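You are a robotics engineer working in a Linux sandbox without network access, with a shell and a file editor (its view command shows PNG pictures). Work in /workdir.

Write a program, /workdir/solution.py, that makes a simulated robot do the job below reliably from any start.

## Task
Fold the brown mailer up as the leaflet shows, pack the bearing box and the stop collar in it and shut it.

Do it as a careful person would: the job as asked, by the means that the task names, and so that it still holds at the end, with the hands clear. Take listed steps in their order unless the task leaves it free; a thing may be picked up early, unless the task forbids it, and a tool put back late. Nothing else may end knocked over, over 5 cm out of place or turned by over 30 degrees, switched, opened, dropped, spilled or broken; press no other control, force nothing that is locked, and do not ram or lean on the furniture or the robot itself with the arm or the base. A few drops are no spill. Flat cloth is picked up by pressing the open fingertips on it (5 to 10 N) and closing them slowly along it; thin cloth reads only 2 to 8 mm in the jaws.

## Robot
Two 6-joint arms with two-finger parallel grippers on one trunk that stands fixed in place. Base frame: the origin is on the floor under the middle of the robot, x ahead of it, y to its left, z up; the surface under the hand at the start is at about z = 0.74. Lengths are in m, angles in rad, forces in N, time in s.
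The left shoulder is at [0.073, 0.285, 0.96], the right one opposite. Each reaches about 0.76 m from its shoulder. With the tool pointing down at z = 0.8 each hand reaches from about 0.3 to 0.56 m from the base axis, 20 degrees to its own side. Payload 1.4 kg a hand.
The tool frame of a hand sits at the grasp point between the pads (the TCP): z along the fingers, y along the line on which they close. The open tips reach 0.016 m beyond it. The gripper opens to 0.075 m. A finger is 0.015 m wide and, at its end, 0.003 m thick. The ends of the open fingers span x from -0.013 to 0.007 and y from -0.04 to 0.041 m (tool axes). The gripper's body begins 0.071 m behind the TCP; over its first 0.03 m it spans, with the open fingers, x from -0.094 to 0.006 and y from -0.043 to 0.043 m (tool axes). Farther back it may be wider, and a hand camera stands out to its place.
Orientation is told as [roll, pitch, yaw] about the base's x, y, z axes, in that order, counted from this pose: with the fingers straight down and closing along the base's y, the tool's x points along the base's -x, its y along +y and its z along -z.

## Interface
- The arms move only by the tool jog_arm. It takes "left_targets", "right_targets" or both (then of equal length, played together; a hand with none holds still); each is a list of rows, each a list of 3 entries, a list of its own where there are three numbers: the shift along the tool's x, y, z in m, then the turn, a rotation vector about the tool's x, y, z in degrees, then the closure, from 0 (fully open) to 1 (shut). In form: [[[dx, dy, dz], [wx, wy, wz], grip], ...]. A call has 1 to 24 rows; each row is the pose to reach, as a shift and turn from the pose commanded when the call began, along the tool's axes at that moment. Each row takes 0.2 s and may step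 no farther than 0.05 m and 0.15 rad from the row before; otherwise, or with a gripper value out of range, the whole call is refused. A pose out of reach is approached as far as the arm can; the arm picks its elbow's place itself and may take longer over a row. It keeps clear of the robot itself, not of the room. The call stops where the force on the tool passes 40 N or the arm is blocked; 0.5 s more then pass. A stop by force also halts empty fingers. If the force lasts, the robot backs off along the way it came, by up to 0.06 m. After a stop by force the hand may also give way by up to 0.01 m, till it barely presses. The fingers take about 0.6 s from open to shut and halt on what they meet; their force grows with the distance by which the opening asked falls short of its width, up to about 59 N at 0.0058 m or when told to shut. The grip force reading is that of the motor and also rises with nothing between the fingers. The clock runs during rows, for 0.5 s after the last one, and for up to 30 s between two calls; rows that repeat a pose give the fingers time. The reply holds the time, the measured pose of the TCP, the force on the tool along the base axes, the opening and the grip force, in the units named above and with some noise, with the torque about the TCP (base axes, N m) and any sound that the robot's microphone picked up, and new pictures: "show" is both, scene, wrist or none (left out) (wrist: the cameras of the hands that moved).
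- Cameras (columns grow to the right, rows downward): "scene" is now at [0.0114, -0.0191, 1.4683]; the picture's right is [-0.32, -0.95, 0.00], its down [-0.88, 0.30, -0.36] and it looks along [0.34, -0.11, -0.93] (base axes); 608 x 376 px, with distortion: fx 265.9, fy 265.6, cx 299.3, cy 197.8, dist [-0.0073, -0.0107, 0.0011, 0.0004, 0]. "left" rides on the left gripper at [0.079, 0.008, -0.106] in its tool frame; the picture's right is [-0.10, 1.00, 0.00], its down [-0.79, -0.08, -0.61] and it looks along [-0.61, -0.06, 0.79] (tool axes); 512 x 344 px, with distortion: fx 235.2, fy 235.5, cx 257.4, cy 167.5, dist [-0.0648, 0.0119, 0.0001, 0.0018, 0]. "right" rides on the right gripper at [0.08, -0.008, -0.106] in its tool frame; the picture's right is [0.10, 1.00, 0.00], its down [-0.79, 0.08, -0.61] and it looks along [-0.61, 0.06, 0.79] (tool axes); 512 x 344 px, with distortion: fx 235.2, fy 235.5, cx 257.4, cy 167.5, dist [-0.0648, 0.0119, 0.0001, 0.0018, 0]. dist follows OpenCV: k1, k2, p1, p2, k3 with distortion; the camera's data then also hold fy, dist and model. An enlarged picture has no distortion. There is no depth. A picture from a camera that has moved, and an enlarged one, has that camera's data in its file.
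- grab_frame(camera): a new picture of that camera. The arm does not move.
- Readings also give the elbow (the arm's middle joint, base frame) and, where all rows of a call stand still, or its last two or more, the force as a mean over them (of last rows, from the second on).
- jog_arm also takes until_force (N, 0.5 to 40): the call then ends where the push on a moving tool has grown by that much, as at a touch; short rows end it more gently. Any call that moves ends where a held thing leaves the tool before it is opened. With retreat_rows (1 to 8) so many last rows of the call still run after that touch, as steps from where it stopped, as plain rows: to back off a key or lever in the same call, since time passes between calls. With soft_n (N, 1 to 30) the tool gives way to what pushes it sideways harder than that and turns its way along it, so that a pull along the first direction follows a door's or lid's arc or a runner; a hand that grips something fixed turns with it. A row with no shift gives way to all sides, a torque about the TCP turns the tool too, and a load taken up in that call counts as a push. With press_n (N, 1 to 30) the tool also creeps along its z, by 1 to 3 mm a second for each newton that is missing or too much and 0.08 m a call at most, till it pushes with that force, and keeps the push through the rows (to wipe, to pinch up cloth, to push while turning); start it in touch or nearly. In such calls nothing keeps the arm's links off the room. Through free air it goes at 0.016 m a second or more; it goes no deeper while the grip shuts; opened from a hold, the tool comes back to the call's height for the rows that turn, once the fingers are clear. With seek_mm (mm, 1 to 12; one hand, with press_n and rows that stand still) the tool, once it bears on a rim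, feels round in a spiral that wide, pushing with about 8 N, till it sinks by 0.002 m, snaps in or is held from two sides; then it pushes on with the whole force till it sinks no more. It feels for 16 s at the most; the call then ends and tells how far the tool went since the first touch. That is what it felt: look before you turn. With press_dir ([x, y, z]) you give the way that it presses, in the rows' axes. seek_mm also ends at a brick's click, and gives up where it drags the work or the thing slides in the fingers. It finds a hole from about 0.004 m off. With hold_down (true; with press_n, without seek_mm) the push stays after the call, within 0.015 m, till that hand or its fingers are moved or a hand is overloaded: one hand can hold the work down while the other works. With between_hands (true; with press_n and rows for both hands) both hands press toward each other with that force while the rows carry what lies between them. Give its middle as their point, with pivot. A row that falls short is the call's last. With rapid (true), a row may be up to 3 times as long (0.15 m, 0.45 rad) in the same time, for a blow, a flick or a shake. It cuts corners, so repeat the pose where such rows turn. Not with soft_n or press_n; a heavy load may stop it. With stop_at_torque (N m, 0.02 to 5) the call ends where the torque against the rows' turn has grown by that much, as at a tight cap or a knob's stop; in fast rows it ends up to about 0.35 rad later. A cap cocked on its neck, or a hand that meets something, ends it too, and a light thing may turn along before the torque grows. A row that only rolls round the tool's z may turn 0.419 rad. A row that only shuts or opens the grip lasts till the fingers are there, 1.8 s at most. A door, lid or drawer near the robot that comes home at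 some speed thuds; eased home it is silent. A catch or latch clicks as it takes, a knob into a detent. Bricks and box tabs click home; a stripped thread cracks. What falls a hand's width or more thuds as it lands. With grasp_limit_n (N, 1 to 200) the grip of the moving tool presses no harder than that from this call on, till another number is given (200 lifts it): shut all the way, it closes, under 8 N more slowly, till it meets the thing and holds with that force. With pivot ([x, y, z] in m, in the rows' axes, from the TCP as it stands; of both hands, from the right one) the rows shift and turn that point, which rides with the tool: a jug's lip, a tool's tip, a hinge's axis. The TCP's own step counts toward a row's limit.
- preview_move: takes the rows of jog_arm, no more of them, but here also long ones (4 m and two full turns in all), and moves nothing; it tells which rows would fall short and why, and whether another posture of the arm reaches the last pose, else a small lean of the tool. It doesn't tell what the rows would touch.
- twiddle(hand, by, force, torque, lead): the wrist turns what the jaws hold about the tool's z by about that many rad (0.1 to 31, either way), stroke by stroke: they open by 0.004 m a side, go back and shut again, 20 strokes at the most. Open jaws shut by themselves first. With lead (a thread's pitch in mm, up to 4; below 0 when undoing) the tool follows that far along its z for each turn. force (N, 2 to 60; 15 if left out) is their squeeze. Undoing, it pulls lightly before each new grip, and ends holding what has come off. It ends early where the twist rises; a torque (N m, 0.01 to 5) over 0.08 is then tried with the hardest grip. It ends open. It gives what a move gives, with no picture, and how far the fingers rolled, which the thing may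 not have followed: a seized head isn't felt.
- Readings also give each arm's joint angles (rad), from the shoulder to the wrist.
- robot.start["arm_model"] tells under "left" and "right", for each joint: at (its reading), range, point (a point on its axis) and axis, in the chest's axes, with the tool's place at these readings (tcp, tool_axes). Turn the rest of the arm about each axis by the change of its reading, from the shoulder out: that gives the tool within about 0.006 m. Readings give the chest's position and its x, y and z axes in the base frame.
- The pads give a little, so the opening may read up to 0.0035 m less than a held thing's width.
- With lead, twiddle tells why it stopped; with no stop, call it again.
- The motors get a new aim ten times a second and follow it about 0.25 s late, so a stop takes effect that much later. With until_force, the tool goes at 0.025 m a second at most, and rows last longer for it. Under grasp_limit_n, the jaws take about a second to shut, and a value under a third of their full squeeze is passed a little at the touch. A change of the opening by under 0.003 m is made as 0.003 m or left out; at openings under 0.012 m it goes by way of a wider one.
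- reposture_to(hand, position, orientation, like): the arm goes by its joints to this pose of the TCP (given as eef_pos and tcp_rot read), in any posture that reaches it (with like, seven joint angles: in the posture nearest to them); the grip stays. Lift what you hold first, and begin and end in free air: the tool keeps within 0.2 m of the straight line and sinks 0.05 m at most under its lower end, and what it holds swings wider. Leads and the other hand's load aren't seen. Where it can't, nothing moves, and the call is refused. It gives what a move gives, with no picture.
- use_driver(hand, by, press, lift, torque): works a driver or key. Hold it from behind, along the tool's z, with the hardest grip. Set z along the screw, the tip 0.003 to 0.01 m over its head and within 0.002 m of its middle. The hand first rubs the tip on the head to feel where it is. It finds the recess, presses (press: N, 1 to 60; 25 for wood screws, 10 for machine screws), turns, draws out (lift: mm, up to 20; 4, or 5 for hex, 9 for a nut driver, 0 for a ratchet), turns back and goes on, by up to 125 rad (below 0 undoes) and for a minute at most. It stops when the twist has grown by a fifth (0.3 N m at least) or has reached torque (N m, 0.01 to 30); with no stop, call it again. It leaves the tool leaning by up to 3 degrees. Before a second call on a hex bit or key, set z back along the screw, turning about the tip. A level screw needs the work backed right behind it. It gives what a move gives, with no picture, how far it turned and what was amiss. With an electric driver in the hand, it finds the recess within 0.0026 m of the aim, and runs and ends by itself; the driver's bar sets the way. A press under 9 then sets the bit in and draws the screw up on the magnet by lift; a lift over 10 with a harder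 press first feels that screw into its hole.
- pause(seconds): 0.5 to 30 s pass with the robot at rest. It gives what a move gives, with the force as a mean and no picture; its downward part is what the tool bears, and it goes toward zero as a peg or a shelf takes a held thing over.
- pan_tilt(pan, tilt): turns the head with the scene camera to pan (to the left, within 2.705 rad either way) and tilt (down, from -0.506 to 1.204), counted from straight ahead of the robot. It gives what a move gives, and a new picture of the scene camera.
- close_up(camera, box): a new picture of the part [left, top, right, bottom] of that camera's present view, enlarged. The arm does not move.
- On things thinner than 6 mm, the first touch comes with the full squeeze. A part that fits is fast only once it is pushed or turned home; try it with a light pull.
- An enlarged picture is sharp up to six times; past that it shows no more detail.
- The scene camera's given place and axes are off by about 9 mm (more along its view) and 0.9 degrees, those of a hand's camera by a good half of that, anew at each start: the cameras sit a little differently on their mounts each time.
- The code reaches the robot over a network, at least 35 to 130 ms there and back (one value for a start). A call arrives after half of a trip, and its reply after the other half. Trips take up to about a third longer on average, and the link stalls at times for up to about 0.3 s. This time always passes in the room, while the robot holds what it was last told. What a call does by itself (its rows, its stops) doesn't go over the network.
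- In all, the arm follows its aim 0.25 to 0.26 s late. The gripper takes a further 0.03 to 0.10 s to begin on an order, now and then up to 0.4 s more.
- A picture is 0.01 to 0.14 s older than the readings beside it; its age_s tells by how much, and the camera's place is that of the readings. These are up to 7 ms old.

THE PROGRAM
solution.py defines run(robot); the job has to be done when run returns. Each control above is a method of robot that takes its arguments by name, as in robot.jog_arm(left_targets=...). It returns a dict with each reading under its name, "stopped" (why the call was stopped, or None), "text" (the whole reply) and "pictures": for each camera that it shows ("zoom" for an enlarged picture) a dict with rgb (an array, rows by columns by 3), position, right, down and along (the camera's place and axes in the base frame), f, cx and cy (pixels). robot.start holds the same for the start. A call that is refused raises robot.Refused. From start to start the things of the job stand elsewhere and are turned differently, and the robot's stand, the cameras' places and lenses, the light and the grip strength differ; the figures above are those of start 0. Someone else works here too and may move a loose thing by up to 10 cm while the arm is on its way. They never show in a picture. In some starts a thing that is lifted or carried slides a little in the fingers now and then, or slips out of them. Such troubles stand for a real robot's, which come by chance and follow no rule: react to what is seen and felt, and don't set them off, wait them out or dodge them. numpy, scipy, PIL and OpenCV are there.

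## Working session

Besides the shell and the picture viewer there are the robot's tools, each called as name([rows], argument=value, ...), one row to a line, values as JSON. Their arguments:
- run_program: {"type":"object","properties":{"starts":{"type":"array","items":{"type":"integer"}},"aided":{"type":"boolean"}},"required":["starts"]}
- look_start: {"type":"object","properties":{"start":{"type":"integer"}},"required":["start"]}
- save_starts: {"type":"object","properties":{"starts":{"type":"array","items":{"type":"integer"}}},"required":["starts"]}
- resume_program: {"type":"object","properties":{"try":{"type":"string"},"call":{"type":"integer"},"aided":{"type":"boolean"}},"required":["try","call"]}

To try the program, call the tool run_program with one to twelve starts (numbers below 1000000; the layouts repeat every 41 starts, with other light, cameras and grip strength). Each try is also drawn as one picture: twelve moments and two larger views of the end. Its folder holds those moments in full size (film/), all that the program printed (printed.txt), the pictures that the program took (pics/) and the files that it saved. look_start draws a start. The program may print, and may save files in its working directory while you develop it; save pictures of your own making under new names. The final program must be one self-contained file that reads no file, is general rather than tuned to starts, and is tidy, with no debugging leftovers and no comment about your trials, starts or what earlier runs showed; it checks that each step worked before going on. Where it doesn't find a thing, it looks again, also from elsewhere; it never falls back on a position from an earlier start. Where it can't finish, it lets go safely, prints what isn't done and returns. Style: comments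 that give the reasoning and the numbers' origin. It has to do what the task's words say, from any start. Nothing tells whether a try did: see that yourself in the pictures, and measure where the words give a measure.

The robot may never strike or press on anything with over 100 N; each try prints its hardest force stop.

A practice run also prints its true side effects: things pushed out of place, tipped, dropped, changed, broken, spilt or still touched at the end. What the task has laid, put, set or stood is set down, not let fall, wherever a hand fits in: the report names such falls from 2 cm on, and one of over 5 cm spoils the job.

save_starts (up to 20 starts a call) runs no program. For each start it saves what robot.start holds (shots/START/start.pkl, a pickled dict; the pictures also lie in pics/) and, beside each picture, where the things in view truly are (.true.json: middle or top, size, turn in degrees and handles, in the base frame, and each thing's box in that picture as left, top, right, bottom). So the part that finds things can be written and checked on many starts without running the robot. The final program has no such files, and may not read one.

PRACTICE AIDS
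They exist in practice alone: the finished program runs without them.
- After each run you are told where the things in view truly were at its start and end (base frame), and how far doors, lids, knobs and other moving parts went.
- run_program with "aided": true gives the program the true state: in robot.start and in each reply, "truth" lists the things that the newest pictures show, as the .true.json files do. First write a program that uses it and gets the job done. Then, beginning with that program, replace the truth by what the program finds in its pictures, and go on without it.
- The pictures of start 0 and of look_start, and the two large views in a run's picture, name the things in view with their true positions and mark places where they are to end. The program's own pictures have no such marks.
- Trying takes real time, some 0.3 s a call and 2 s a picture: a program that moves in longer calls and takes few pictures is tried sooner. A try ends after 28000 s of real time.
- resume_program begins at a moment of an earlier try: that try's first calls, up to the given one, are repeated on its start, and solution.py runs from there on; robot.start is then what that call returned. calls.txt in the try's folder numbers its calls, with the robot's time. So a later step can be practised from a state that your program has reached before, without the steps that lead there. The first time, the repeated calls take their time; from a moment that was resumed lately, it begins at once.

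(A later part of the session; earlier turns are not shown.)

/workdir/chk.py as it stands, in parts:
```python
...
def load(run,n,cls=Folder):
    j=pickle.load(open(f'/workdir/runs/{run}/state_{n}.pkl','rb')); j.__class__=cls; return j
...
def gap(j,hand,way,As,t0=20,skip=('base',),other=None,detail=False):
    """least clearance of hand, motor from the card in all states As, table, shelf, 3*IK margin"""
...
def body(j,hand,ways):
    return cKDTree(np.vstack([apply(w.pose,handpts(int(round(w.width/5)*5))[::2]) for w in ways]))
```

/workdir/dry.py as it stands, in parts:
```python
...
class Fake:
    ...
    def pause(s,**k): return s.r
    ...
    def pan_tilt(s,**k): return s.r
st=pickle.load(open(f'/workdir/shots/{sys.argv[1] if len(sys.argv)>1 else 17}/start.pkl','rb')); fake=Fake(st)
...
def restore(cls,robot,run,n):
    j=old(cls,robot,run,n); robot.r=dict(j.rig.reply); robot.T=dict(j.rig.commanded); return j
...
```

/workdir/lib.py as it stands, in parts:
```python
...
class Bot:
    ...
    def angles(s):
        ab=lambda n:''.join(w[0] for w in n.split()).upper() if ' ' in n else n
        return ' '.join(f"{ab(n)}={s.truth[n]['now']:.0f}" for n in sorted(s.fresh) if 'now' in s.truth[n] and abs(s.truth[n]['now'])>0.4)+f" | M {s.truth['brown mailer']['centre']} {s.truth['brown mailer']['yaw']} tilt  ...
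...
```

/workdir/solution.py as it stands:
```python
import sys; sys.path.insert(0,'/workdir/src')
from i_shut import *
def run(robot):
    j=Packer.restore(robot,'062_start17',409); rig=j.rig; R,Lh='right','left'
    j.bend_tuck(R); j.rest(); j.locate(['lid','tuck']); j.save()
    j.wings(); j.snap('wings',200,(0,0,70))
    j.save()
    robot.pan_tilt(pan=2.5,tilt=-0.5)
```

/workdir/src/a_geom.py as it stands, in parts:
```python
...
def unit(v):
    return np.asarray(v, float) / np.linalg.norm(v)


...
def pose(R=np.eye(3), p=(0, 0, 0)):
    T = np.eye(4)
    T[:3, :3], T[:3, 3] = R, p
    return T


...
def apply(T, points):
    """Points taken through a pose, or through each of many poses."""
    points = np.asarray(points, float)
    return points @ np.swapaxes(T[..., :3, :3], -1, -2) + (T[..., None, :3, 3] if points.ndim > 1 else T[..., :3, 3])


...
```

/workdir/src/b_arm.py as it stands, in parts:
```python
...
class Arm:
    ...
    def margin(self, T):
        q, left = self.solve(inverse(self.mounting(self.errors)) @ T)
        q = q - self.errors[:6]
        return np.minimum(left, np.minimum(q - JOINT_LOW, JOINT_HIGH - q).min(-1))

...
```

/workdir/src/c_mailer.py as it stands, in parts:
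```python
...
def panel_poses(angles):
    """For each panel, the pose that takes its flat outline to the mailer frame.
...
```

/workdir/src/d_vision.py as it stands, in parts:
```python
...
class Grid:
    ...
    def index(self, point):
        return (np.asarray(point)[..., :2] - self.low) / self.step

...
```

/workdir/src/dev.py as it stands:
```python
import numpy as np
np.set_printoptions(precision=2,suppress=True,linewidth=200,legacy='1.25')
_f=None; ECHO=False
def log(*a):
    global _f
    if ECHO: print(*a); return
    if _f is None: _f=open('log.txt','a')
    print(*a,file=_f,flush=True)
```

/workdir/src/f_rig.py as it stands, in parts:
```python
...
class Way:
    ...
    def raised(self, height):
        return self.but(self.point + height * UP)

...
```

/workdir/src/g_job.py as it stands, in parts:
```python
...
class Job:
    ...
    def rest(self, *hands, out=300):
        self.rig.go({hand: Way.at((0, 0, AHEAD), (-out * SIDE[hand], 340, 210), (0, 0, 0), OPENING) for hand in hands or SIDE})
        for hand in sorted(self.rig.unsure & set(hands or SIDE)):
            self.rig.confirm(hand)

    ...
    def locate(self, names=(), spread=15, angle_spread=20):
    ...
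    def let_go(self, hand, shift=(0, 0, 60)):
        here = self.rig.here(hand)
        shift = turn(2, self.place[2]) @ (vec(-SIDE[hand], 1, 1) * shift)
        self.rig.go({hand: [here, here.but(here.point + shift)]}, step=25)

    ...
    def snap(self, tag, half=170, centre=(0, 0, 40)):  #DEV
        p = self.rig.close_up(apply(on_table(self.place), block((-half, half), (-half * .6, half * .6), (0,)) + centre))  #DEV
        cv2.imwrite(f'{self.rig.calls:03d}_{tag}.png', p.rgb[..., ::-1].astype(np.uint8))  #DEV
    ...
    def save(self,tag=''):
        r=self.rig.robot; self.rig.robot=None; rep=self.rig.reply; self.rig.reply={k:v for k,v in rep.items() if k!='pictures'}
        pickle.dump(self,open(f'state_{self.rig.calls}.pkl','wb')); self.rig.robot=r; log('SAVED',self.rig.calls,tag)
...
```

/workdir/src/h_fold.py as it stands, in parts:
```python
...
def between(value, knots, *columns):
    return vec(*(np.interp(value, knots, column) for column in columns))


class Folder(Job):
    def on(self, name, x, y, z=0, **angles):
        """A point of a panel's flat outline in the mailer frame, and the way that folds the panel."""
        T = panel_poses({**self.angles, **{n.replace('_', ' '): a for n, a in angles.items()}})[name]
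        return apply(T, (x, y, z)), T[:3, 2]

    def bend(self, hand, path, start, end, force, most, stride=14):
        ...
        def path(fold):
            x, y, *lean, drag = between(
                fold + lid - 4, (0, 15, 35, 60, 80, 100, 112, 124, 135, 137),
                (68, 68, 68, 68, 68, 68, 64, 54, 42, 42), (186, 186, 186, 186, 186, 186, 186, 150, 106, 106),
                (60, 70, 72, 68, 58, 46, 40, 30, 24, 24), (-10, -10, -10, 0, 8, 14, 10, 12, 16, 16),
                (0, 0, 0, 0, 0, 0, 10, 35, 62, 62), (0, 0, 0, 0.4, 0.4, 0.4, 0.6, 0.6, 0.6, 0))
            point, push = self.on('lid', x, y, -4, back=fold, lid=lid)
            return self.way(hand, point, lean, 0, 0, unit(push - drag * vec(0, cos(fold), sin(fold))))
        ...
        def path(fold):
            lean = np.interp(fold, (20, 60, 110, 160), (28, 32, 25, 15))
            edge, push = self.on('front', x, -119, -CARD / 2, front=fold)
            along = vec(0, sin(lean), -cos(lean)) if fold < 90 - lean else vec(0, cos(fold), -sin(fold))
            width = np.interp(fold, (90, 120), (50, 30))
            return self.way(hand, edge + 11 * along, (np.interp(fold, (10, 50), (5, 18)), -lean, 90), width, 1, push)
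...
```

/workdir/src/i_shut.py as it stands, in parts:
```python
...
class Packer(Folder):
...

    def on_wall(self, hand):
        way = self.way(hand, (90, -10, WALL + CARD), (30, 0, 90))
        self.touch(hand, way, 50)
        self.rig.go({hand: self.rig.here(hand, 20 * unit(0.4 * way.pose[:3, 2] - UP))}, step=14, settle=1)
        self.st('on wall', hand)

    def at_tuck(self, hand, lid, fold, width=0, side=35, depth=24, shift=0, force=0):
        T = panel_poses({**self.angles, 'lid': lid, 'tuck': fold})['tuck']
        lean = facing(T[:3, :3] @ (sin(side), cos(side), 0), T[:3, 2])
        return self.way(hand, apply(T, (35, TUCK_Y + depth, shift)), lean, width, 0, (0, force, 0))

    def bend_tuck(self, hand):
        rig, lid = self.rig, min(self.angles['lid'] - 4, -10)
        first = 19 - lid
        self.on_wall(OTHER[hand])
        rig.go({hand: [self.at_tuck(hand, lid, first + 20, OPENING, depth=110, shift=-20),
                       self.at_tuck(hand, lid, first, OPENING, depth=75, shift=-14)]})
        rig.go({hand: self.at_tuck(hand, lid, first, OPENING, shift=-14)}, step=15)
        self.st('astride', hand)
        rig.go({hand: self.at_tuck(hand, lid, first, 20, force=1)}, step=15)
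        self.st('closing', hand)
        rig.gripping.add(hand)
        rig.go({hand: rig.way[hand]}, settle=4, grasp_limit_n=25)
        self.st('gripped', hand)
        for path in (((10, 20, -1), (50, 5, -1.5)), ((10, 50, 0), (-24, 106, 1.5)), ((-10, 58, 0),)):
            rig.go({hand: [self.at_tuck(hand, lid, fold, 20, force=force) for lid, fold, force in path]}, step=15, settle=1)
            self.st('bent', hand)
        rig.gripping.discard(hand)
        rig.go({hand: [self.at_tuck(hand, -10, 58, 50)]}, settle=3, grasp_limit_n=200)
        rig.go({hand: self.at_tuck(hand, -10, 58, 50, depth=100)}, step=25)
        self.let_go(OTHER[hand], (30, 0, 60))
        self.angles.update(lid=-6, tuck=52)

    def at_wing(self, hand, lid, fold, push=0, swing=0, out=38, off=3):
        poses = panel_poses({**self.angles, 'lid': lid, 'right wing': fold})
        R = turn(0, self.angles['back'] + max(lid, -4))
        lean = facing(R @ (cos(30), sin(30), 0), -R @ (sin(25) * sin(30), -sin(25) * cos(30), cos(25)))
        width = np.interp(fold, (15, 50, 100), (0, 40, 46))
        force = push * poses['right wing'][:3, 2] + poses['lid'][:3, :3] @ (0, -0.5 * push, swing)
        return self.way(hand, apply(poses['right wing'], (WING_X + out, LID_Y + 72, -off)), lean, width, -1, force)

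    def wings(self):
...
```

resume_program(try="062_start17", call=409, aided=true)

```text
start 17: the program crashed; ended at 765 s after 14 calls; force stops 0; side effects: none; picture: runs/063_start17/film.png
truly, at the start (base frame, m): brown mailer middle [0.416, -0.052, 0.741], turned -105.0 degrees; bearing box middle [0.534, 0.222, 0.749], turned 45.0 degrees; brown mailer inside top [0.42, -0.053, 0.743], turned -105.0 degrees; stop collar middle [0.528, -0.239, 0.748], turned 26.0 degrees; brown mailer right inner wall middle [0.367, -0.24, 0.742], turned to -0.0 degrees (shut 90.0, open 0.0); brown mailer right wall top middle [0.376, -0.207, 0.742], turned to -0.0 degrees (shut 90.0, open 0.0); brown mailer right outer wall middle [0.385, -0.173, 0.742], turned to 0.0 degrees (shut 90.0, open 0.0); brown mailer right front ear middle [0.303, -0.141, 0.742], turned to 0.0 degrees (shut 90.0, open 0.0); brown mailer left inner wall middle [0.465, 0.136, 0.742], turned to 0.0 degrees (shut 90.0, open 0.0)
truly, at the end (base frame, m): brown mailer middle [0.524, -0.011, 0.741], turned -94.0 degrees; bearing box middle [0.427, 0.482, 0.749], turned 44.0 degrees; brown mailer inside top [0.528, -0.011, 0.743], turned -94.0 degrees; stop collar middle [0.515, -0.059, 0.751], turned 115.0 degrees; brown mailer tuck flap middle [0.555, -0.013, 0.939], turned to 20.5 degrees (shut 90.0, open 0.0); brown mailer right lid wing middle [0.56, -0.118, 0.859], turned to 15.5 degrees (shut 90.0, open 0.0); brown mailer lid middle [0.573, -0.014, 0.859], turned to 4.9 degrees (shut 90.0, open 0.0); brown mailer right wall top middle [0.518, -0.101, 0.805], turned to 89.7 degrees (shut 90.0, open 0.0); brown mailer front wall middle [0.467, -0.007,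 0.773], turned to 89.4 degrees (shut 90.0, open 0.0); brown mailer right front ear middle [0.486, -0.098, 0.772], turned to 89.5 degrees (shut 90.0, open 0.0); brown mailer right inner wall middle [0.518, -0.097, 0.774], turned to 89.6 degrees (shut 90.0, open 0.0); brown mailer right outer wall middle [0.517, -0.104, 0.773], turned to 89.6 degrees (shut 90.0, open 0.0); brown mailer left lid wing middle [0.58, 0.091, 0.859], turned to 0.0 degrees (shut 90.0, open 0.0); brown mailer left wall top middle [0.53, 0.079, 0.805], turned to 87.3 degrees (shut 90.0, open 0.0); brown mailer back wall middle [0.579, -0.014, 0.773], turned to 91.0 degrees (shut 90.0, open 0.0); brown mailer left inner wall middle [0.529, 0.076, 0.774], turned to 92.0 degrees (shut 90.0, open 0.0)
truly, parts that move: brown mailer right inner wall turns from 90 (shut) to 0 (open) degrees: -0 at the start, -0 to 92.3 on the way, 89.6 at the end; brown mailer right wall top turns from 90 (shut) to 0 (open) degrees: -0 at the start, -0 to 89.7 on the way, 89.7 at the end; brown mailer right outer wall turns from 90 (shut) to 0 (open) degrees: 0 at the start, 0 to 89.6 on the way, 89.6 at the end; brown mailer right front ear turns from 90 (shut) to 0 (open) degrees: 0 at the start, 0 to 89.5 on the way, 89.5 at the end; brown mailer left inner wall turns from 90 (shut) to 0 (open) degrees: 0 at the start, 0 to 92 on the way, 92 at the end; brown mailer right lid wing turns from 90 (shut) to 0 (open) degrees: 18.2 at the start, 13.8 to 18.2 on the way, 15.5 at the end; brown mailer left wall top turns from 90 (shut) to 0 (open) degrees: 87.4 at the start, 87.3 to 87.4 on the way, 87.3 at the end; brown mailer left lid wing turns from 90 (shut) to 0 (open) degrees: 0 at the start, 0 to 0 on the way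, 0 at the end
Traceback (most recent call last):
  File "solution.py", line 5, in run
    j.bend_tuck(R); j.rest(); j.locate(['lid','tuck']); j.save()
    ~~~~~~~~~~~^^^
  File "/workdir/src/i_shut.py", line 59, in bend_tuck
    self.let_go(OTHER[hand], (30, 0, 60))
    ~~~~~~~~~~~^^^^^^^^^^^^^^^^^^^^^^^^^^
  File "/workdir/src/g_job.py", line 151, in let_go
    self.rig.go({hand: [here, here.but(here.point + shift)]}, step=25)
    ~~~~~~~~~~~^^^^^^^^^^^^^^^^^^^^^^^^^^^^^^^^^^^^^^^^^^^^^^^^^^^^^^^
  File "/workdir/src/f_rig.py", line 143, in go
    self.play(rows + rows[-1:] * settle, **options)
    ~~~~~~~~~^^^^^^^^^^^^^^^^^^^^^^^^^^^^^^^^^^^^^^
  File "/workdir/src/f_rig.py", line 171, in play
    raise Missed(reply['stopped'] or 'a pose was out of reach')
a_geom.Missed: a pose was out of reach
```

```bash
cd /workdir && ./rr 200 | sed -E 's/ (BW|FW|L[BF]E|R[BF]E|[LR][IO]W|[LR]WT)=(8[6-9]|9[0-3])//g' | cut -c1-260
```

```text
/workdir/runs/063_start17/
413 740s on wall l [-684.4 -330.8 11.3] e[-223 -278 -46] F[-2.2 0.5 -1.7] w0.0 | lid=-26 RLW=18 M[432, -6, 741] -92.0
415 745s astride r [34.4 114 193.5] e[-1 -1 4] F[0 -0.8 -0.1] w72.5 | lid=-26 RLW=18 M[432, -6, 741] -92.0
416 749s closing r [31.6 115.5 199.6] e[-3 14 14] F[-0.3 1.8 2.2] w19.9 | lid=-23 RLW=18 TF=8 M[435, -5, 741] -93.0
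417 752s gripped r [32.6 108.1 196.8] e[-2 7 11] F[0.3 -0.4 2] w2.3 | lid=-25 RLW=18 TF=43 M[446, -6, 741] -93.0
418 755s bent r [28.9 -31.5 174] e[-6 10 22] F[0.4 1.5 1.7] w2.3 | lid=35 RLW=14 TF=20 M[441, -5, 743] -93.0 tilt 1
419 758s bent r [36.1 82.8 164.7] e[1 -0 -2] F[0 -0.7 1.1] w2.3 | lid=31 RLW=16 TF=46 M[549, -13, 741] -93.0
420 760s bent r [33.4 68.4 191.1] e[-2 4 3] F[-0.7 -0 -0.4] w2.3 | lid=24 RLW=16 TF=20 M[524, -11, 744] -94.0 tilt 3
REACH 423 left 0.3 [84 59 53 87 21 105]
 > 423 left hand out of reach, approached as far as the arm can: row 9 (row 9: joint 4 at its end (1 is at the shoulder); short by 0.01 m and 0.017 rad)
28.06:31
```

View /workdir/runs/063_start17/film.png

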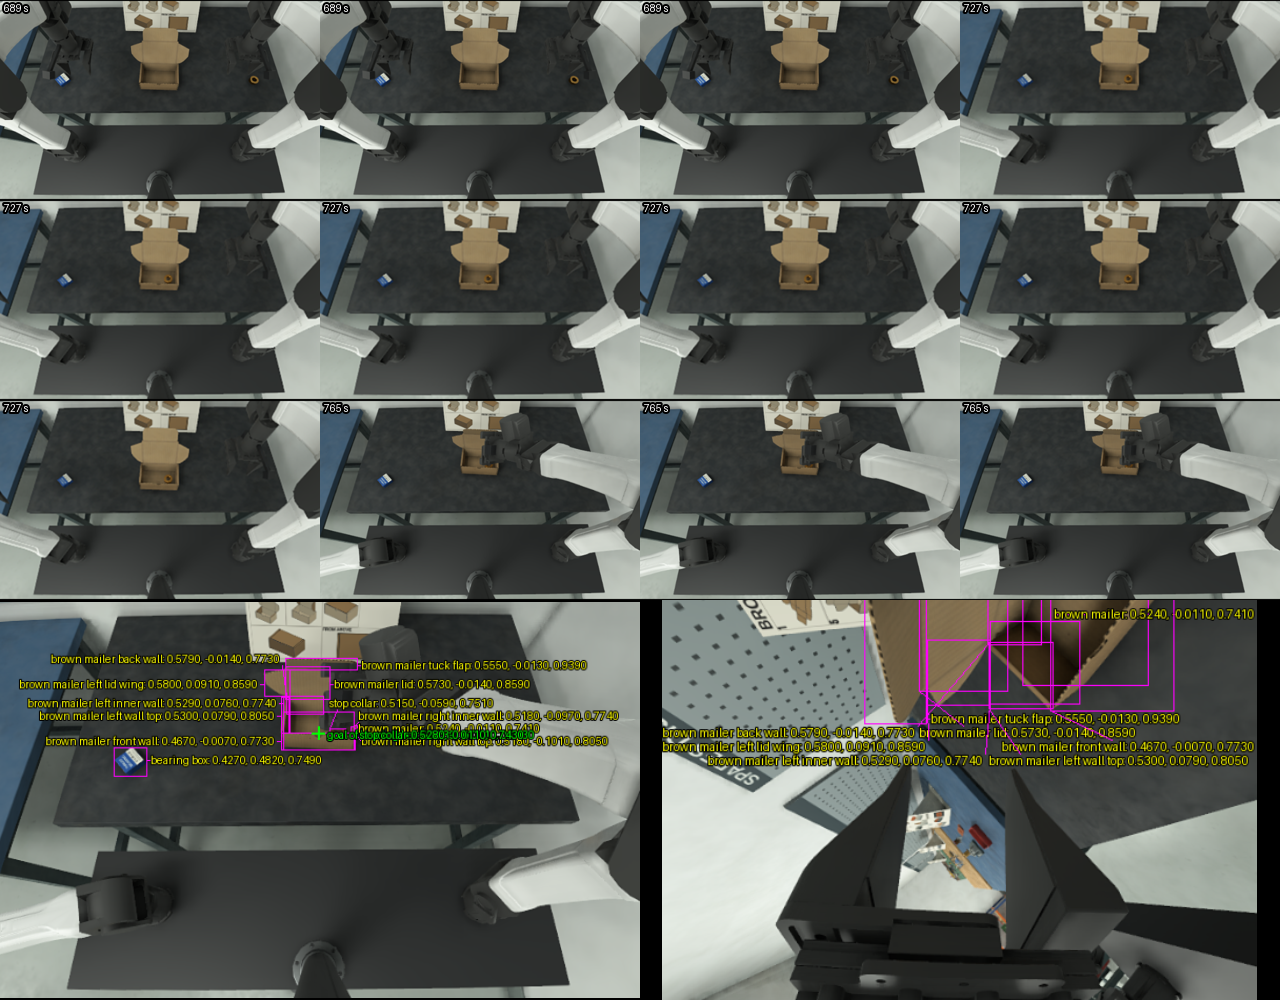

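```bash
cd /workdir && ls runs/063_start17 | head -20; sed -n 389,400p runs/062_start17/calls.txt | cut -c1-200; echo; sed -n 389,400p runs/063_start17/calls.txt | cut -c1-200; cat runs/063_start17/printed.txt | head
```

```text
calls.txt
film
film.png
log.txt
pics
printed.txt
solution.py
389 689.2 s close_up
390 691.6 s jog_arm
391 691.6 s grab_frame
392 693.3 s jog_arm
393 696.2 s jog_arm
394 701.4 s jog_arm
395 703.2 s jog_arm
396 704.6 s jog_arm
397 706.8 s jog_arm
398 708.7 s jog_arm
399 710.7 s jog_arm
400 710.8 s grab_frame

389 689.2 s close_up
390 691.6 s jog_arm
391 691.6 s grab_frame
392 693.3 s jog_arm
393 696.2 s jog_arm
394 699.8 s jog_arm
395 701.5 s jog_arm
396 703.0 s jog_arm
397 705.1 s jog_arm
398 707.1 s jog_arm
399 709.1 s jog_arm
400 709.1 s grab_frame
Traceback (most recent call last):
  File "solution.py", line 5, in run
    j.bend_tuck(R); j.rest(); j.locate(['lid','tuck']); j.save()
    ~~~~~~~~~~~^^^
  File "/workdir/src/i_shut.py", line 59, in bend_tuck
    self.let_go(OTHER[hand], (30, 0, 60))
```

resume_program(try="062_start17", call=408, aided=true)

```text
start 17: the program crashed; ended at 746 s after 6 calls; force stops 0; side effects: spares mailer flap is still touched; spares mailer left roll is still touched; picture: runs/064_start17/film.png
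truly, at the start (base frame, m): brown mailer middle [0.416, -0.052, 0.741], turned -105.0 degrees; bearing box middle [0.534, 0.222, 0.749], turned 45.0 degrees; brown mailer inside top [0.42, -0.053, 0.743], turned -105.0 degrees; stop collar middle [0.528, -0.239, 0.748], turned 26.0 degrees; brown mailer right inner wall middle [0.367, -0.24, 0.742], turned to -0.0 degrees (shut 90.0, open 0.0); brown mailer right wall top middle [0.376, -0.207, 0.742], turned to -0.0 degrees (shut 90.0, open 0.0); brown mailer right outer wall middle [0.385, -0.173, 0.742], turned to 0.0 degrees (shut 90.0, open 0.0); brown mailer right front ear middle [0.303, -0.141, 0.742], turned to 0.0 degrees (shut 90.0, open 0.0); brown mailer left inner wall middle [0.465, 0.136, 0.742], turned to 0.0 degrees (shut 90.0, open 0.0)
truly, at the end (base frame, m): brown mailer middle [0.433, -0.006, 0.741], turned -92.0 degrees; bearing box middle [0.424, 0.016, 0.752], turned -2.0 degrees; brown mailer inside top [0.437, -0.006, 0.743], turned -92.0 degrees; stop collar middle [0.431, -0.052, 0.751], turned 115.0 degrees; brown mailer left wall top middle [0.437, 0.083, 0.805], turned to 87.4 degrees (shut 90.0, open 0.0); brown mailer tuck flap middle [0.539, -0.01, 0.933], turned to 7.3 degrees (shut 90.0, open 0.0); brown mailer left outer wall middle [0.437, 0.087, 0.773], turned to 90.2 degrees (shut 90.0, open 0.0); brown mailer left inner wall middle [0.436, 0.08, 0.774], turned to 92.0 degrees (shut 90.0, open 0.0); brown mailer left lid wing middle [0.515, 0.096, 0.855], turned to 0.0 degrees (shut 90.0, open 0.0); brown mailer lid middle [0.511, -0.009, 0.855], turned to -22.9 degrees (shut 90.0, open 0.0); brown mailer right lid wing middle [0.5, -0.113, 0.858], turned to 18.2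 degrees (shut 90.0, open 0.0); brown mailer front wall middle [0.376, -0.004, 0.773], turned to 89.4 degrees (shut 90.0, open 0.0); brown mailer back wall middle [0.489, -0.008, 0.773], turned to 90.1 degrees (shut 90.0, open 0.0); brown mailer right wall top middle [0.429, -0.096, 0.805], turned to 87.1 degrees (shut 90.0, open 0.0); brown mailer right inner wall middle [0.429, -0.092, 0.774], turned to 92.3 degrees (shut 90.0, open 0.0); brown mailer right outer wall middle [0.429, -0.099, 0.773], turned to 89.6 degrees (shut 90.0, open 0.0)
truly, parts that move: brown mailer right inner wall turns from 90 (shut) to 0 (open) degrees: -0 at the start, -0 to 92.3 on the way, 92.3 at the end; brown mailer right wall top turns from 90 (shut) to 0 (open) degrees: -0 at the start, -0 to 87.1 on the way, 87.1 at the end; brown mailer right outer wall turns from 90 (shut) to 0 (open) degrees: 0 at the start, 0 to 89.6 on the way, 89.6 at the end; brown mailer right front ear turns from 90 (shut) to 0 (open) degrees: 0 at the start, 0 to 0 on the way, 0 at the end; brown mailer left inner wall turns from 90 (shut) to 0 (open) degrees: 0 at the start, 0 to 92 on the way, 92 at the end; brown mailer right lid wing turns from 90 (shut) to 0 (open) degrees: 18.2 at the start, 18.2 to 18.2 on the way, 18.2 at the end; brown mailer left wall top turns from 90 (shut) to 0 (open) degrees: 87.4 at the start, 87.4 to 87.4 on the way, 87.4 at the end; brown mailer left lid wing turns from 90 (shut) to 0 (open) degrees: 0 at the start, 0 to 0 on the way, 0 at the end
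Traceback (most recent call last):
  File "solution.py", line 5, in run
    j.bend_tuck(R); j.rest(); j.locate(['lid','tuck']); j.save()
    ~~~~~~~~~~~^^^
  File "/workdir/src/i_shut.py", line 48, in bend_tuck
    rig.go({hand: self.at_tuck(hand, lid, first, 20, force=1)}, step=15)
    ~~~~~~^^^^^^^^^^^^^^^^^^^^^^^^^^^^^^^^^^^^^^^^^^^^^^^^^^^^^^^^^^^^^^
  File "/workdir/src/f_rig.py", line 143, in go
    self.play(rows + rows[-1:] * settle, **options)
    ~~~~~~~~~^^^^^^^^^^^^^^^^^^^^^^^^^^^^^^^^^^^^^^
  File "/workdir/src/f_rig.py", line 171, in play
    raise Missed(reply['stopped'] or 'a pose was out of reach')
a_geom.Missed: stopped in row 14 (right hand): the held thing left the tool; the commanded pose is now the measured one
```

```bash
cd /workdir && sed -i 's/self.at_tuck(hand, lid, first, 20, force=1)}, step=15)/self.at_tuck(hand, lid, first, 45, shift=-2, force=0.5)}, step=15)/' src/i_shut.py && NOLID=1 ./dry.py
```

```text
dry ok, t=778
```

resume_program(try="062_start17", call=408, aided=true)

```text
start 17: the program crashed; ended at 766 s after 15 calls; force stops 0; side effects: none; picture: runs/065_start17/film.png
truly, at the start (base frame, m): brown mailer middle [0.416, -0.052, 0.741], turned -105.0 degrees; bearing box middle [0.534, 0.222, 0.749], turned 45.0 degrees; brown mailer inside top [0.42, -0.053, 0.743], turned -105.0 degrees; stop collar middle [0.528, -0.239, 0.748], turned 26.0 degrees; brown mailer right inner wall middle [0.367, -0.24, 0.742], turned to -0.0 degrees (shut 90.0, open 0.0); brown mailer right wall top middle [0.376, -0.207, 0.742], turned to -0.0 degrees (shut 90.0, open 0.0); brown mailer right outer wall middle [0.385, -0.173, 0.742], turned to 0.0 degrees (shut 90.0, open 0.0); brown mailer right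 front ear middle [0.303, -0.141, 0.742], turned to 0.0 degrees (shut 90.0, open 0.0); brown mailer left inner wall middle [0.465, 0.136, 0.742], turned to 0.0 degrees (shut 90.0, open 0.0)
truly, at the end (base frame, m): brown mailer middle [0.421, -0.011, 0.741], turned -98.0 degrees; bearing box middle [0.414, 0.012, 0.752], turned -8.0 degrees; brown mailer inside top [0.425, -0.012, 0.743], turned -98.0 degrees; stop collar middle [0.414, -0.056, 0.751], turned 108.0 degrees; brown mailer right lid wing middle [0.471, -0.124, 0.86], turned to 18.2 degrees (shut 90.0, open 0.0); brown mailer right wall top middle [0.408, -0.1, 0.805], turned to 87.1 degrees (shut 90.0, open 0.0); brown mailer right outer wall middle [0.408, -0.104, 0.773], turned to 89.6 degrees (shut 90.0, open 0.0); brown mailer left wall top middle [0.434, 0.078, 0.805], turned to 87.3 degrees (shut 90.0, open 0.0); brown mailer right inner wall middle [0.409, -0.096, 0.774], turned to 92.3 degrees (shut 90.0, open 0.0); brown mailer left lid wing middle [0.509, 0.082, 0.858], turned to 0.0 degrees (shut 90.0, open 0.0); brown mailer left outer wall middle [0.435, 0.082, 0.773], turned to 89.6 degrees (shut 90.0, open 0.0); brown mailer left inner wall middle [0.434, 0.074, 0.774], turned to 92.0 degrees (shut 90.0, open 0.0); brown mailer left back ear middle [0.466, 0.073, 0.772], turned to 89.5 degrees (shut 90.0, open 0.0); brown mailer tuck flap middle [0.489, -0.021, 0.93], turned to 59.5 degrees (shut 90.0, open 0.0); brown mailer lid middle [0.493, -0.022, 0.857], turned to -15.2 degrees (shut 90.0, open 0.0); brown mailer front wall middle [0.365, -0.003, 0.773], turned to 89.4 degrees (shut 90.0, open 0.0)
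truly, parts that move: brown mailer right inner wall turns from 90 (shut) to 0 (open) degrees: -0 at the start, -0 to 92.3 on the way, 92.3 at the end; brown mailer right wall top turns from 90 (shut) to 0 (open) degrees: -0 at the start, -0 to 87.1 on the way, 87.1 at the end; brown mailer right outer wall turns from 90 (shut) to 0 (open) degrees: 0 at the start, 0 to 89.6 on the way, 89.6 at the end; brown mailer right front ear turns from 90 (shut) to 0 (open) degrees: 0 at the start, 0 to 0 on the way, 0 at the end; brown mailer left inner wall turns from 90 (shut) to 0 (open) degrees: 0 at the start, 0 to 92 on the way, 92 at the end; brown mailer right lid wing turns from 90 (shut) to 0 (open) degrees: 18.2 at the start, 18.2 to 18.2 on the way, 18.2 at the end; brown mailer left wall top turns from 90 (shut) to 0 (open) degrees: 87.4 at the start, 87.3 to 87.4 on the way, 87.3 at the end; brown mailer left lid wing turns from 90 (shut) to 0 (open) degrees: 0 at the start, 0 to 0 on the way, 0 at the end
Traceback (most recent call last):
  File "solution.py", line 6, in run
    j.wings(); j.snap('wings',200,(0,0,70))
    ~~~~~~~^^
  File "/workdir/src/i_shut.py", line 75, in wings
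    both((lid, 0, 0, 0, 90, 14))
    ~~~~^^^^^^^^^^^^^^^^^^^^^^^^
  File "/workdir/src/i_shut.py", line 74, in both
    rig.go({hand: [self.at_wing(hand, *way) for way in ways] for hand in SIDE}, **options)
    ~~~~~~^^^^^^^^^^^^^^^^^^^^^^^^^^^^^^^^^^^^^^^^^^^^^^^^^^^^^^^^^^^^^^^^^^^^^^^^^^^^^^^^
  File "/workdir/src/f_rig.py", line 143, in go
    self.play(rows + rows[-1:] * settle, **options)
    ~~~~~~~~~^^^^^^^^^^^^^^^^^^^^^^^^^^^^^^^^^^^^^^
  File "/workdir/src/f_rig.py", line 155, in play
    self.check(rows)  #DEV
    ~~~~~~~~~~^^^^^^
  File "/workdir/src/f_rig.py", line 237, in check
    if m<-4: raise Failed('reach')
             ^^^^^^^^^^^^^^^^^^^^^
a_geom.Failed: reach
```

```bash
cd /workdir && cat > r2 <<'E'
#!/bin/bash
/workdir/rr ${1:-200} ${2:-1} | sed -E 's/ (BW|FW|L[BF]E|R[BF]E|[LR][IO]W|[LR]WT)=(8[6-9]|9[0-3])//g' | cut -c1-${C:-230}
E
chmod +x r2; W=400 ./r2
```

```text
/workdir/runs/065_start17/
412 737s on wall l [-87.3 -4.7 68] e[2 4 1] F[-3.5 1.4 21.8] w0.0 | lid=-26 M[432, -6, 741] -92.0
414 742s astride r [34.5 116.3 196.9] e[-0 2 8] F[-1.6 2.2 1.3] w74.9 | lid=-26 RLW=18 M[432, -6, 741] -92.0
415 744s closing r [33.8 112.2 190.5] e[-1 9 5] F[-0.9 1.1 0.7] w45.4 | lid=-24 RLW=18 M[432, -6, 741] -92.0
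416 748s gripped r [34.3 103.1 194.3] e[-1 -0 8] F[0.3 0.1 1.9] w2.3 | lid=-28 RLW=18 TF=44 M[433, -6, 741] -92.0
417 752s bent r [42.8 -4.1 207.8] e[8 38 55] F[0.6 6.3 5.4] w3.0 | lid=-3 RLW=18 TF=56 M[412, -15, 746] -104.0 tilt 4
418 755s bent r [43.5 81.9 162.7] e[8 -1 -5] F[2.2 -2.8 1.1] w2.3 | lid=-36 RLW=18 TF=117 M[420, -11, 746] -99.0 tilt 3
419 757s bent r [37.5 68.5 191.6] e[3 4 3] F[0.7 -0.8 -0.5] w2.3 | lid=-25 RLW=18 TF=74 M[421, -11, 747] -99.0 tilt 3
locate [425.5 -10.3 -97.5 -11.7 65.2] moved [-10.9 -5.3 -5.7] 165 0.83 | lid=-15 RLW=18 TF=60 M[421, -11, 741] -98.0
SAVED 424 
REACH 425 left -29.8 [2 87 14 101 58 -47]
28.06:35
```

```bash
cd /workdir && cat > q4.py <<'E'
from chk import *
from i_shut import *
import itertools
j=load('062_start17',425,Packer); R,Lh='right','left'
for X in (385,405,430):
  j.place=vec(X,0,-90); print('X',X)
  A=dict(j.angles); A.update({'back':89,'lid':-28,'tuck':55})
  print(' T',[gap(j,R,j.at_tuck(R,-28,f,10),[{**A,'tuck':f}],20,('base','tuck'),None,True)['ik'] for f in (47,108)],
        'W',[round(3*j.rig.arms[R].margin(j.at_wing(R,*a).pose)) for a in ((-29,0,0,0,90,14),(-29,0,0,0,38,14),(46,102))],gap(j,R,j.at_wing(R,46,102),[A],12,('base',),None,True)['shelf'])
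  A.update({'left wing':90,'right wing':90})
  def lidway(h,L,lean): return j.way(h,apply(panel_poses({**A,'lid':L})['lid'],(25,LID_Y+88,-3)),lean)
  for L,t in ((48,56),(48,85),(50,115),(66,115)):
    S={**A,'lid':L,'tuck':t}; B=body(j,Lh,[lidway(Lh,L,(30,5,60))]); res=[]
    for lx,ly,r in itertools.product((20,35,50),(-10,-20,-30,-40,-50),(-60,-30,0,30,60,90)):
      w=j.way(R,apply(panel_poses(S)['tuck'],(25,TUCK_Y+32,-4)),(lx,ly,r)); g=gap(j,R,w,[S],22,('base',),B,True)
      res.append((min(g['card']+10,g['motor'],g['shelf'],g['ik'],g['hands'],26)+g['card']*.1,lx,ly,r,g['card'],g['shelf'],g['ik'],g['hands']))
    res.sort(reverse=True); print(' ',L,t,' | '.join(str(x[1:]) for x in res[:4]))
  for L in (46,66,92):
    S={**A,'lid':L,'tuck':90}; print('  lid',L,gap(j,R,lidway(R,L,(30,5,60)),[S],22,('base',),body(j,Lh,[j.at_wing(Lh,46,102)]),True))
E
python3 q4.py
```

```text
X 385
 T [99, 46] W [46, 82, 95] 57
  48 56 (20, -20, 90, 19, 79, 99, 27) | (20, -30, 90, 17, 64, 99, 39) | (35, -10, 90, 16, 94, 99, 25) | (35, -20, 90, 15, 78, 99, 44)
  48 85 (20, -40, 90, 21, 49, 99, 44) | (20, -30, 90, 19, 68, 99, 32) | (20, -40, 60, 19, 26, 99, 31) | (35, -40, 60, 18, 39, 90, 99)
  50 115 (35, -40, 90, 14, 42, 85, 45) | (20, -40, 90, 14, 49, 99, 31) | (20, -50, 60, 12, 32, 99, 34) | (35, -50, 60, 13, 21, 72, 45)
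  66 115 (35, -40, 90, 10, 20, 77, 42) | (20, -40, 90, 9, 25, 99, 25) | (35, -30, 90, 7, 51, 95, 32) | (50, -30, 90, 6, 46, 65, 45)
  lid 46 {'card': 9, 'motor': 99, 'tab': 99, 'shelf': 99, 'ik': 99, 'hands': 99}
  lid 66 {'card': 15, 'motor': 99, 'tab': 99, 'shelf': 99, 'ik': 99, 'hands': 99}
  lid 92 {'card': 17, 'motor': 99, 'tab': 99, 'shelf': 99, 'ik': 99, 'hands': 99}
X 405
 T [99, 53] W [30, 73, 101] 77
  48 56 (20, -20, 90, 19, 98, 99, 27) | (20, -30, 90, 17, 83, 99, 39) | (35, -10, 90, 16, 99, 99, 25) | (35, -20, 90, 15, 98, 99, 44)
  48 85 (20, -40, 90, 21, 66, 99, 44) | (20, -50, 60, 20, 38, 99, 48) | (20, -30, 90, 19, 88, 99, 32) | (20, -40, 60, 19, 46, 99, 31)
  50 115 (35, -50, 90, 16, 26, 78, 46) | (20, -50, 90, 16, 32, 99, 44) | (35, -40, 90, 14, 58, 94, 45) | (20, -40, 90, 14, 64, 99, 31)
  66 115 (35, -40, 90, 10, 38, 86, 42) | (50, -40, 90, 9, 34, 60, 45) | (20, -40, 90, 9, 42, 99, 25) | (50, -50, 60, 7, 27, 36, 46)
  lid 46 {'card': 9, 'motor': 99, 'tab': 99, 'shelf': 99, 'ik': 97, 'hands': 99}
  lid 66 {'card': 15, 'motor': 99, 'tab': 99, 'shelf': 99, 'ik': 99, 'hands': 99}
  lid 92 {'card': 17, 'motor': 99, 'tab': 99, 'shelf': 99, 'ik': 99, 'hands': 99}
X 430
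 T [99, 62] W [-6, 47, 100] 99
  48 56 (20, -20, 90, 19, 99, 99, 27) | (20, -30, 90, 17, 99, 99, 39) | (20, -40, 30, 17, 39, 99, 40) | (20, -40, 0, 17, 27, 99, 39)
  48 85 (20, -40, 90, 21, 83, 99, 44) | (20, -50, 60, 20, 63, 99, 48) | (20, -30, 90, 19, 99, 99, 32) | (20, -40, 60, 19, 71, 99, 31)
  50 115 (35, -50, 90, 16, 48, 89, 46) | (20, -50, 90, 16, 52, 99, 44) | (35, -40, 90, 14, 80, 99, 45) | (20, -40, 90, 14, 84, 99, 31)
  66 115 (35, -50, 90, 13, 29, 83, 44) | (50, -50, 90, 12, 30, 34, 46) | (20, -50, 90, 12, 32, 99, 40) | (35, -40, 90, 10, 61, 98, 42)
  lid 46 {'card': 9, 'motor': 99, 'tab': 99, 'shelf': 99, 'ik': 82, 'hands': 99}
  lid 66 {'card': 15, 'motor': 99, 'tab': 99, 'shelf': 99, 'ik': 99, 'hands': 99}
  lid 92 {'card': 17, 'motor': 99, 'tab': 99, 'shelf': 99, 'ik': 99, 'hands': 99}
```

```bash
cd /workdir && python3 - <<'E'
s=open('src/i_shut.py').read()
a=s.index("        for path in (((10, 20, -1)"); b=s.index("        self.let_go(OTHER[hand], (30, 0, 60))")
s=s[:a]+'''        for fold, force in ((106, 1), (56, 0)):
            rig.go({hand: self.at_tuck(hand, lid, fold, 20, force=force)}, step=15, settle=1)
            self.st('bent', hand)
        rig.gripping.discard(hand)
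        rig.go({hand: self.at_tuck(hand, lid, 56, 50)}, settle=3, grasp_limit_n=200)
        rig.go({hand: self.at_tuck(hand, lid, 56, 50, depth=100)}, step=25)
'''+s[b:].replace("self.angles.update(lid=-6, tuck=52)","self.angles['tuck'] = 55")
s=s.replace("max(lid, -4))","max(lid, -10))")
s=s.replace("    def on_wall(",'''    def drag(self, hand, goal):
        rig = self.rig

        def astride(width):
            return self.way(hand, (30, -WALL_Y, 42), (12, -3, 90), width)
        rig.go({hand: astride(40).raised(60)})
        rig.go({hand: astride(40)}, step=15)
        rig.gripping.add(hand)
        rig.go({hand: astride(40)}, settle=4, grasp_limit_n=25)
        self.st('front wall', hand)
        pull = unit(np.r_[goal[:2] - self.place[:2], 0] + 1e-6)
        self.place = np.array(goal, float)
        rig.go({hand: astride(40).but(force=0.6 * pull)}, step=10, settle=2)
        self.st('dragged', hand)
        rig.gripping.discard(hand)
        rig.go({hand: rig.here(hand)}, settle=3, grasp_limit_n=200)
        self.let_go(hand, (10, 0, 70))

    def on_wall(''')
s+='''
    def on_lid(self, hand, lid, force=0, off=3):
        point, push = self.on('lid', 25, LID_Y + 86, -off, lid=lid)
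        return self.way(hand, point, (30, 8, 60), 0, 0, force * push)

    def shut(self, hand):
        rig, other = self.rig, OTHER[hand]
        here = rig.here(hand)
        rig.go({hand: [here.but(here.point - 45 * here.pose[:3, 2]), self.on_lid(hand, 46, 0, 45).raised(20), self.on_lid(hand, 46, 0, 16)]}, step=30)
        self.st('one off')
        rig.go({hand: self.on_lid(hand, 49, 2.5)}, step=8, settle=1)
        self.st('on lid', hand)
        here = rig.here(other)
        rig.go({other: here.but(here.point - 45 * here.pose[:3, 2])}, step=20)
        self.st('both off', hand)

        def on_tuck(fold, lid=50, off=4):
            point, push = self.on('tuck', 25, TUCK_Y + 32, -off, lid=lid, tuck=fold)
            return self.way(other, point, between(fold, (55, 115), (25, 35), (-20, -44), (90, 90)), 0, 0, push)
        rig.go({other: [on_tuck(45, 50, 40).but(force=0), on_tuck(45, 50, 10).but(force=0)]}, step=30)
        self.bend(other, on_tuck, 55, 116, 1.5, 9)
        force = np.linalg.norm(rig.way[other].force)
        for lid in (58, 66):
            way = on_tuck(117, lid)
            rig.go({hand: self.on_lid(hand, lid, 3), other: way.but(force=force * way.force)}, step=5, settle=1)
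            self.st(f'enter {lid}')
        rig.go({other: [on_tuck(100, 64).but(force=0), on_tuck(85, 55, 50).but(force=0)]}, step=12)
        self.st('tuck in', hand)
        for lid, force in ((80, 4), (91, 6), (91, 12)):
            rig.go({hand: self.on_lid(hand, lid, force)}, step=8, settle=1)
            self.st(f'lid {lid} clicks {rig.clicks}', hand)
        self.let_go(hand)
        self.angles.update({'lid': 90, 'tuck': 90, 'left wing': 90, 'right wing': 90})
'''
open('src/i_shut.py','w').write(s)
E
cat > solution.py <<'E'
import sys; sys.path.insert(0,'/workdir/src')
from i_shut import *
def run(robot):
    j=Packer.restore(robot,'062_start17',409); rig=j.rig; R,Lh='right','left'; rig.calls=408
    j.drag(R,vec(400,0,-90)); j.rest(R); j.locate(['lid'])
    j.bend_tuck(R); j.rest(); j.locate(['lid','tuck']); j.save()
    try:
        j.wings(); j.snap('wings',200,(0,0,70)); j.save()
        j.shut(R); j.rest(); robot.pause(seconds=5); rig.calls+=1; j.snap('shut'); j.st('end')
        j.save()
    finally:
        robot.pan_tilt(pan=2.5,tilt=-0.5)
E
NOLID=1 ./dry.py
```

```text
dry ok, t=821
```

resume_program(try="062_start17", call=408, aided=true)

```text
start 17: the program ran to its end; ended at 841 s after 62 calls; force stops 0; side effects: spares bearing on the floor; spares collar on the floor; picture: runs/066_start17/film.png
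truly, at the start (base frame, m): brown mailer middle [0.416, -0.052, 0.741], turned -105.0 degrees; bearing box middle [0.534, 0.222, 0.749], turned 45.0 degrees; brown mailer inside top [0.42, -0.053, 0.743], turned -105.0 degrees; stop collar middle [0.528, -0.239, 0.748], turned 26.0 degrees; brown mailer right inner wall middle [0.367, -0.24, 0.742], turned to -0.0 degrees (shut 90.0, open 0.0); brown mailer right wall top middle [0.376, -0.207, 0.742], turned to -0.0 degrees (shut 90.0, open 0.0); brown mailer right outer wall middle [0.385, -0.173, 0.742], turned to 0.0 degrees (shut 90.0, open 0.0); brown mailer right front ear middle [0.303, -0.141, 0.742], turned to 0.0 degrees (shut 90.0, open 0.0); brown mailer left inner wall middle [0.465, 0.136, 0.742], turned to 0.0 degrees (shut 90.0, open 0.0)
truly, at the end (base frame, m): brown mailer middle [0.185, 0.115, 0.119], turned -61.0 degrees; bearing box middle [0.315, 0.304, 0.009], turned -161.0 degrees; brown mailer inside top [0.185, 0.115, 0.114], turned -61.0 degrees; stop collar middle [0.441, 0.215, 0.008], turned -163.0 degrees
truly, parts that move: brown mailer right inner wall turns from 90 (shut) to 0 (open) degrees: -0 at the start, -0 to 92.4 on the way, 91.1 at the end; brown mailer right wall top turns from 90 (shut) to 0 (open) degrees: -0 at the start, -0 to 89 on the way, 89 at the end; brown mailer right outer wall turns from 90 (shut) to 0 (open) degrees: 0 at the start, 0 to 89.6 on the way, 89.6 at the end; brown mailer right front ear turns from 90 (shut) to 0 (open) degrees: 0 at the start, 0 to 0 on the way, 0 at the end; brown mailer left inner wall turns from 90 (shut) to 0 (open) degrees: 0 at the start, 0 to 92.1 on the way, 92.1 at the end; brown mailer right lid wing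 turns from 90 (shut) to 0 (open) degrees: 18.2 at the start, 13.3 to 29.3 on the way, 13.3 at the end; brown mailer left wall top turns from 90 (shut) to 0 (open) degrees: 87.4 at the start, 87.2 to 87.4 on the way, 87.2 at the end; brown mailer left lid wing turns from 90 (shut) to 0 (open) degrees: 0 at the start, 0 to 3.6 on the way, 1.3 at the end
```

```bash
cd /workdir && W=400 ./r2 | head -24
```

```text
/workdir/runs/066_start17/
411 737s front wall r [30.5 -56 44.2] e[1 0 2] F[0.3 0.2 0.8] w2.9 | lid=-26 RLW=18 M[434, -6, 742] -93.0
412 739s dragged r [29.9 -51 44.3] e[-0 6 2] F[-1.3 1.6 0.9] w2.9 | lid=-26 RLW=18 M[402, -2, 742] -91.0 tilt 1
locate [406.4 -0.5 -90.4 -22.2] moved [6.4 -0.5 -0.4] 198 0.93 | lid=-27 RLW=18 M[402, -2, 741] -91.0
419 752s on wall l [-86 -5.8 67.6] e[3 3 1] F[-3 0.5 20.7] w0.0 | lid=-27 M[402, -2, 741] -91.0
421 757s astride r [34.2 117.9 194.1] e[-1 1 6] F[-0.5 0.5 0.8] w74.6 | lid=-27 RLW=18 M[402, -2, 741] -91.0
422 760s closing r [34.4 114.6 188.2] e[-1 9 4] F[-0.8 1.6 -0.1] w45.5 | lid=-25 RLW=18 M[402, -2, 741] -91.0
423 764s gripped r [35.2 107.9 192.6] e[0 2 8] F[0.3 0.4 2] w2.3 | lid=-31 RLW=18 TF=48 M[403, -2, 741] -91.0
424 766s bent r [34 87.1 163.8] e[-1 0 -2] F[-0.5 -1.5 1.1] w2.3 | lid=-33 RLW=18 TF=109 M[403, -2, 741] -91.0
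425 768s bent r [36.2 100.2 187] e[1 1 5] F[2 -1.3 0.1] w2.3 | lid=-32 RLW=18 TF=61 M[403, -2, 742] -91.0
locate [406.9 -1.9 -89.8 -25.6 50.8] moved [0.5 -1.4 0.6] 155 0.84 | lid=-32 RLW=18 TF=55 M[403, -2, 741] -91.0
SAVED 430 
REACH 431 right -2.4 [-6 73 45 84 -58 53]
432 782s behind l [-119.7 109.4 116.1] e[0 1 -2] F[0.2 1.1 0.4] w0.0 r [121.3 109.2 115.7] e[1 1 -3] F[0.1 3.3 -0.6] w0.0 | lid=-32 RLW=18 TF=55 M[403, -2, 741] -91.0
433 783s wings 25 l [-118.2 79.8 129.9] e[-1 -2 -4] F[-0.6 3.5 0.1] w11.1 r [117.8 80.1 131.4] e[0 -1 -3] F[0.7 3.4 -0.6] w11.1 | LLW=4 lid=-22 RLW=18 TF=55 M[397, -4, 741] -88.0
434 785s wings 50 l [-105.3 58 135] e[3 -7 -6] F[-0.1 0.5 -0.9] w39.8 r [106.7 58.9 135.4] e[-2 -6 -6] F[-0.1 -2.3 -0.2] w39.9 | lid=-17 RLW=26 TF=55 M[386, -1, 741] -85.0
435 787s wings 75 l [-90.6 47.7 138.3] e[4 -5 -6] F[-0.6 1 -0.1] w42.8 r [93.3 50.3 136.8] e[-1 -3 -8] F[0.5 0.8 -0.8] w42.9 | lid=-16 RLW=28 TF=55 M[376, 7, 741] -84.0
436 788s wings 102 l [-73.2 45.2 136.4] e[4 -2 -8] F[-1.2 1.2 -0.8] w45.8 r [76.8 48.4 135.8] e[-0 1 -9] F[1.3 1.5 -1] w45.9 | lid=-16 RLW=27 TF=55 M[368, 16, 741] -82.0
437 789s lid 0 l [-73.8 21.4 133.1] e[3 -2 -5] F[-0.3 1 -1] w45.8 r [75.4 24.3 132.1] e[-2 1 -6] F[1 2.1 -1.3] w45.9 | lid=-16 RLW=24 TF=55 M[341, 18, 741] -81.0
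438 790s lid 12 l [-73.4 6.8 124.2] e[4 -2 -5] F[0.1 1.2 -1.1] w45.8 r [75.9 10.6 124.1] e[-1 2 -5] F[1 3.5 -2.2] w45.9 | lid=-11 RLW=27 TF=55 M[331, 20, 742] -79.0
439 791s lid 24 l [-74 -3.6 113.9] e[3 -0 -3] F[0.1 1.8 0.1] w45.8 r [75.4 -1.9 114.2] e[-2 1 -3] F[0.5 1.7 -0.1] w45.8 | lid=-10 RLW=29 TF=55 M[321, 22, 742] -78.0
440 792s lid 36 l [-74.6 -13 100.2] e[2 -0 -3] F[-0.7 1.2 0.3] w45.8 r [76.8 -9.7 101.4] e[-0 3 -2] F[1.6 1.2 -0.6] w45.9 | lid=-13 RLW=29 TF=55 M[310, 24, 741] -76.0
441 793s lid 46 l [-74.8 -17.2 91.1] e[2 1 1] F[-0.1 1.1 0.6] w45.8 r [76.7 -14.8 92.1] e[-0 4 2] F[-0.3 0.7 1.2] w45.9 | lid=-16 RLW=27 TF=55 M[306, 24, 742] -74.0
SAVED 442 
```

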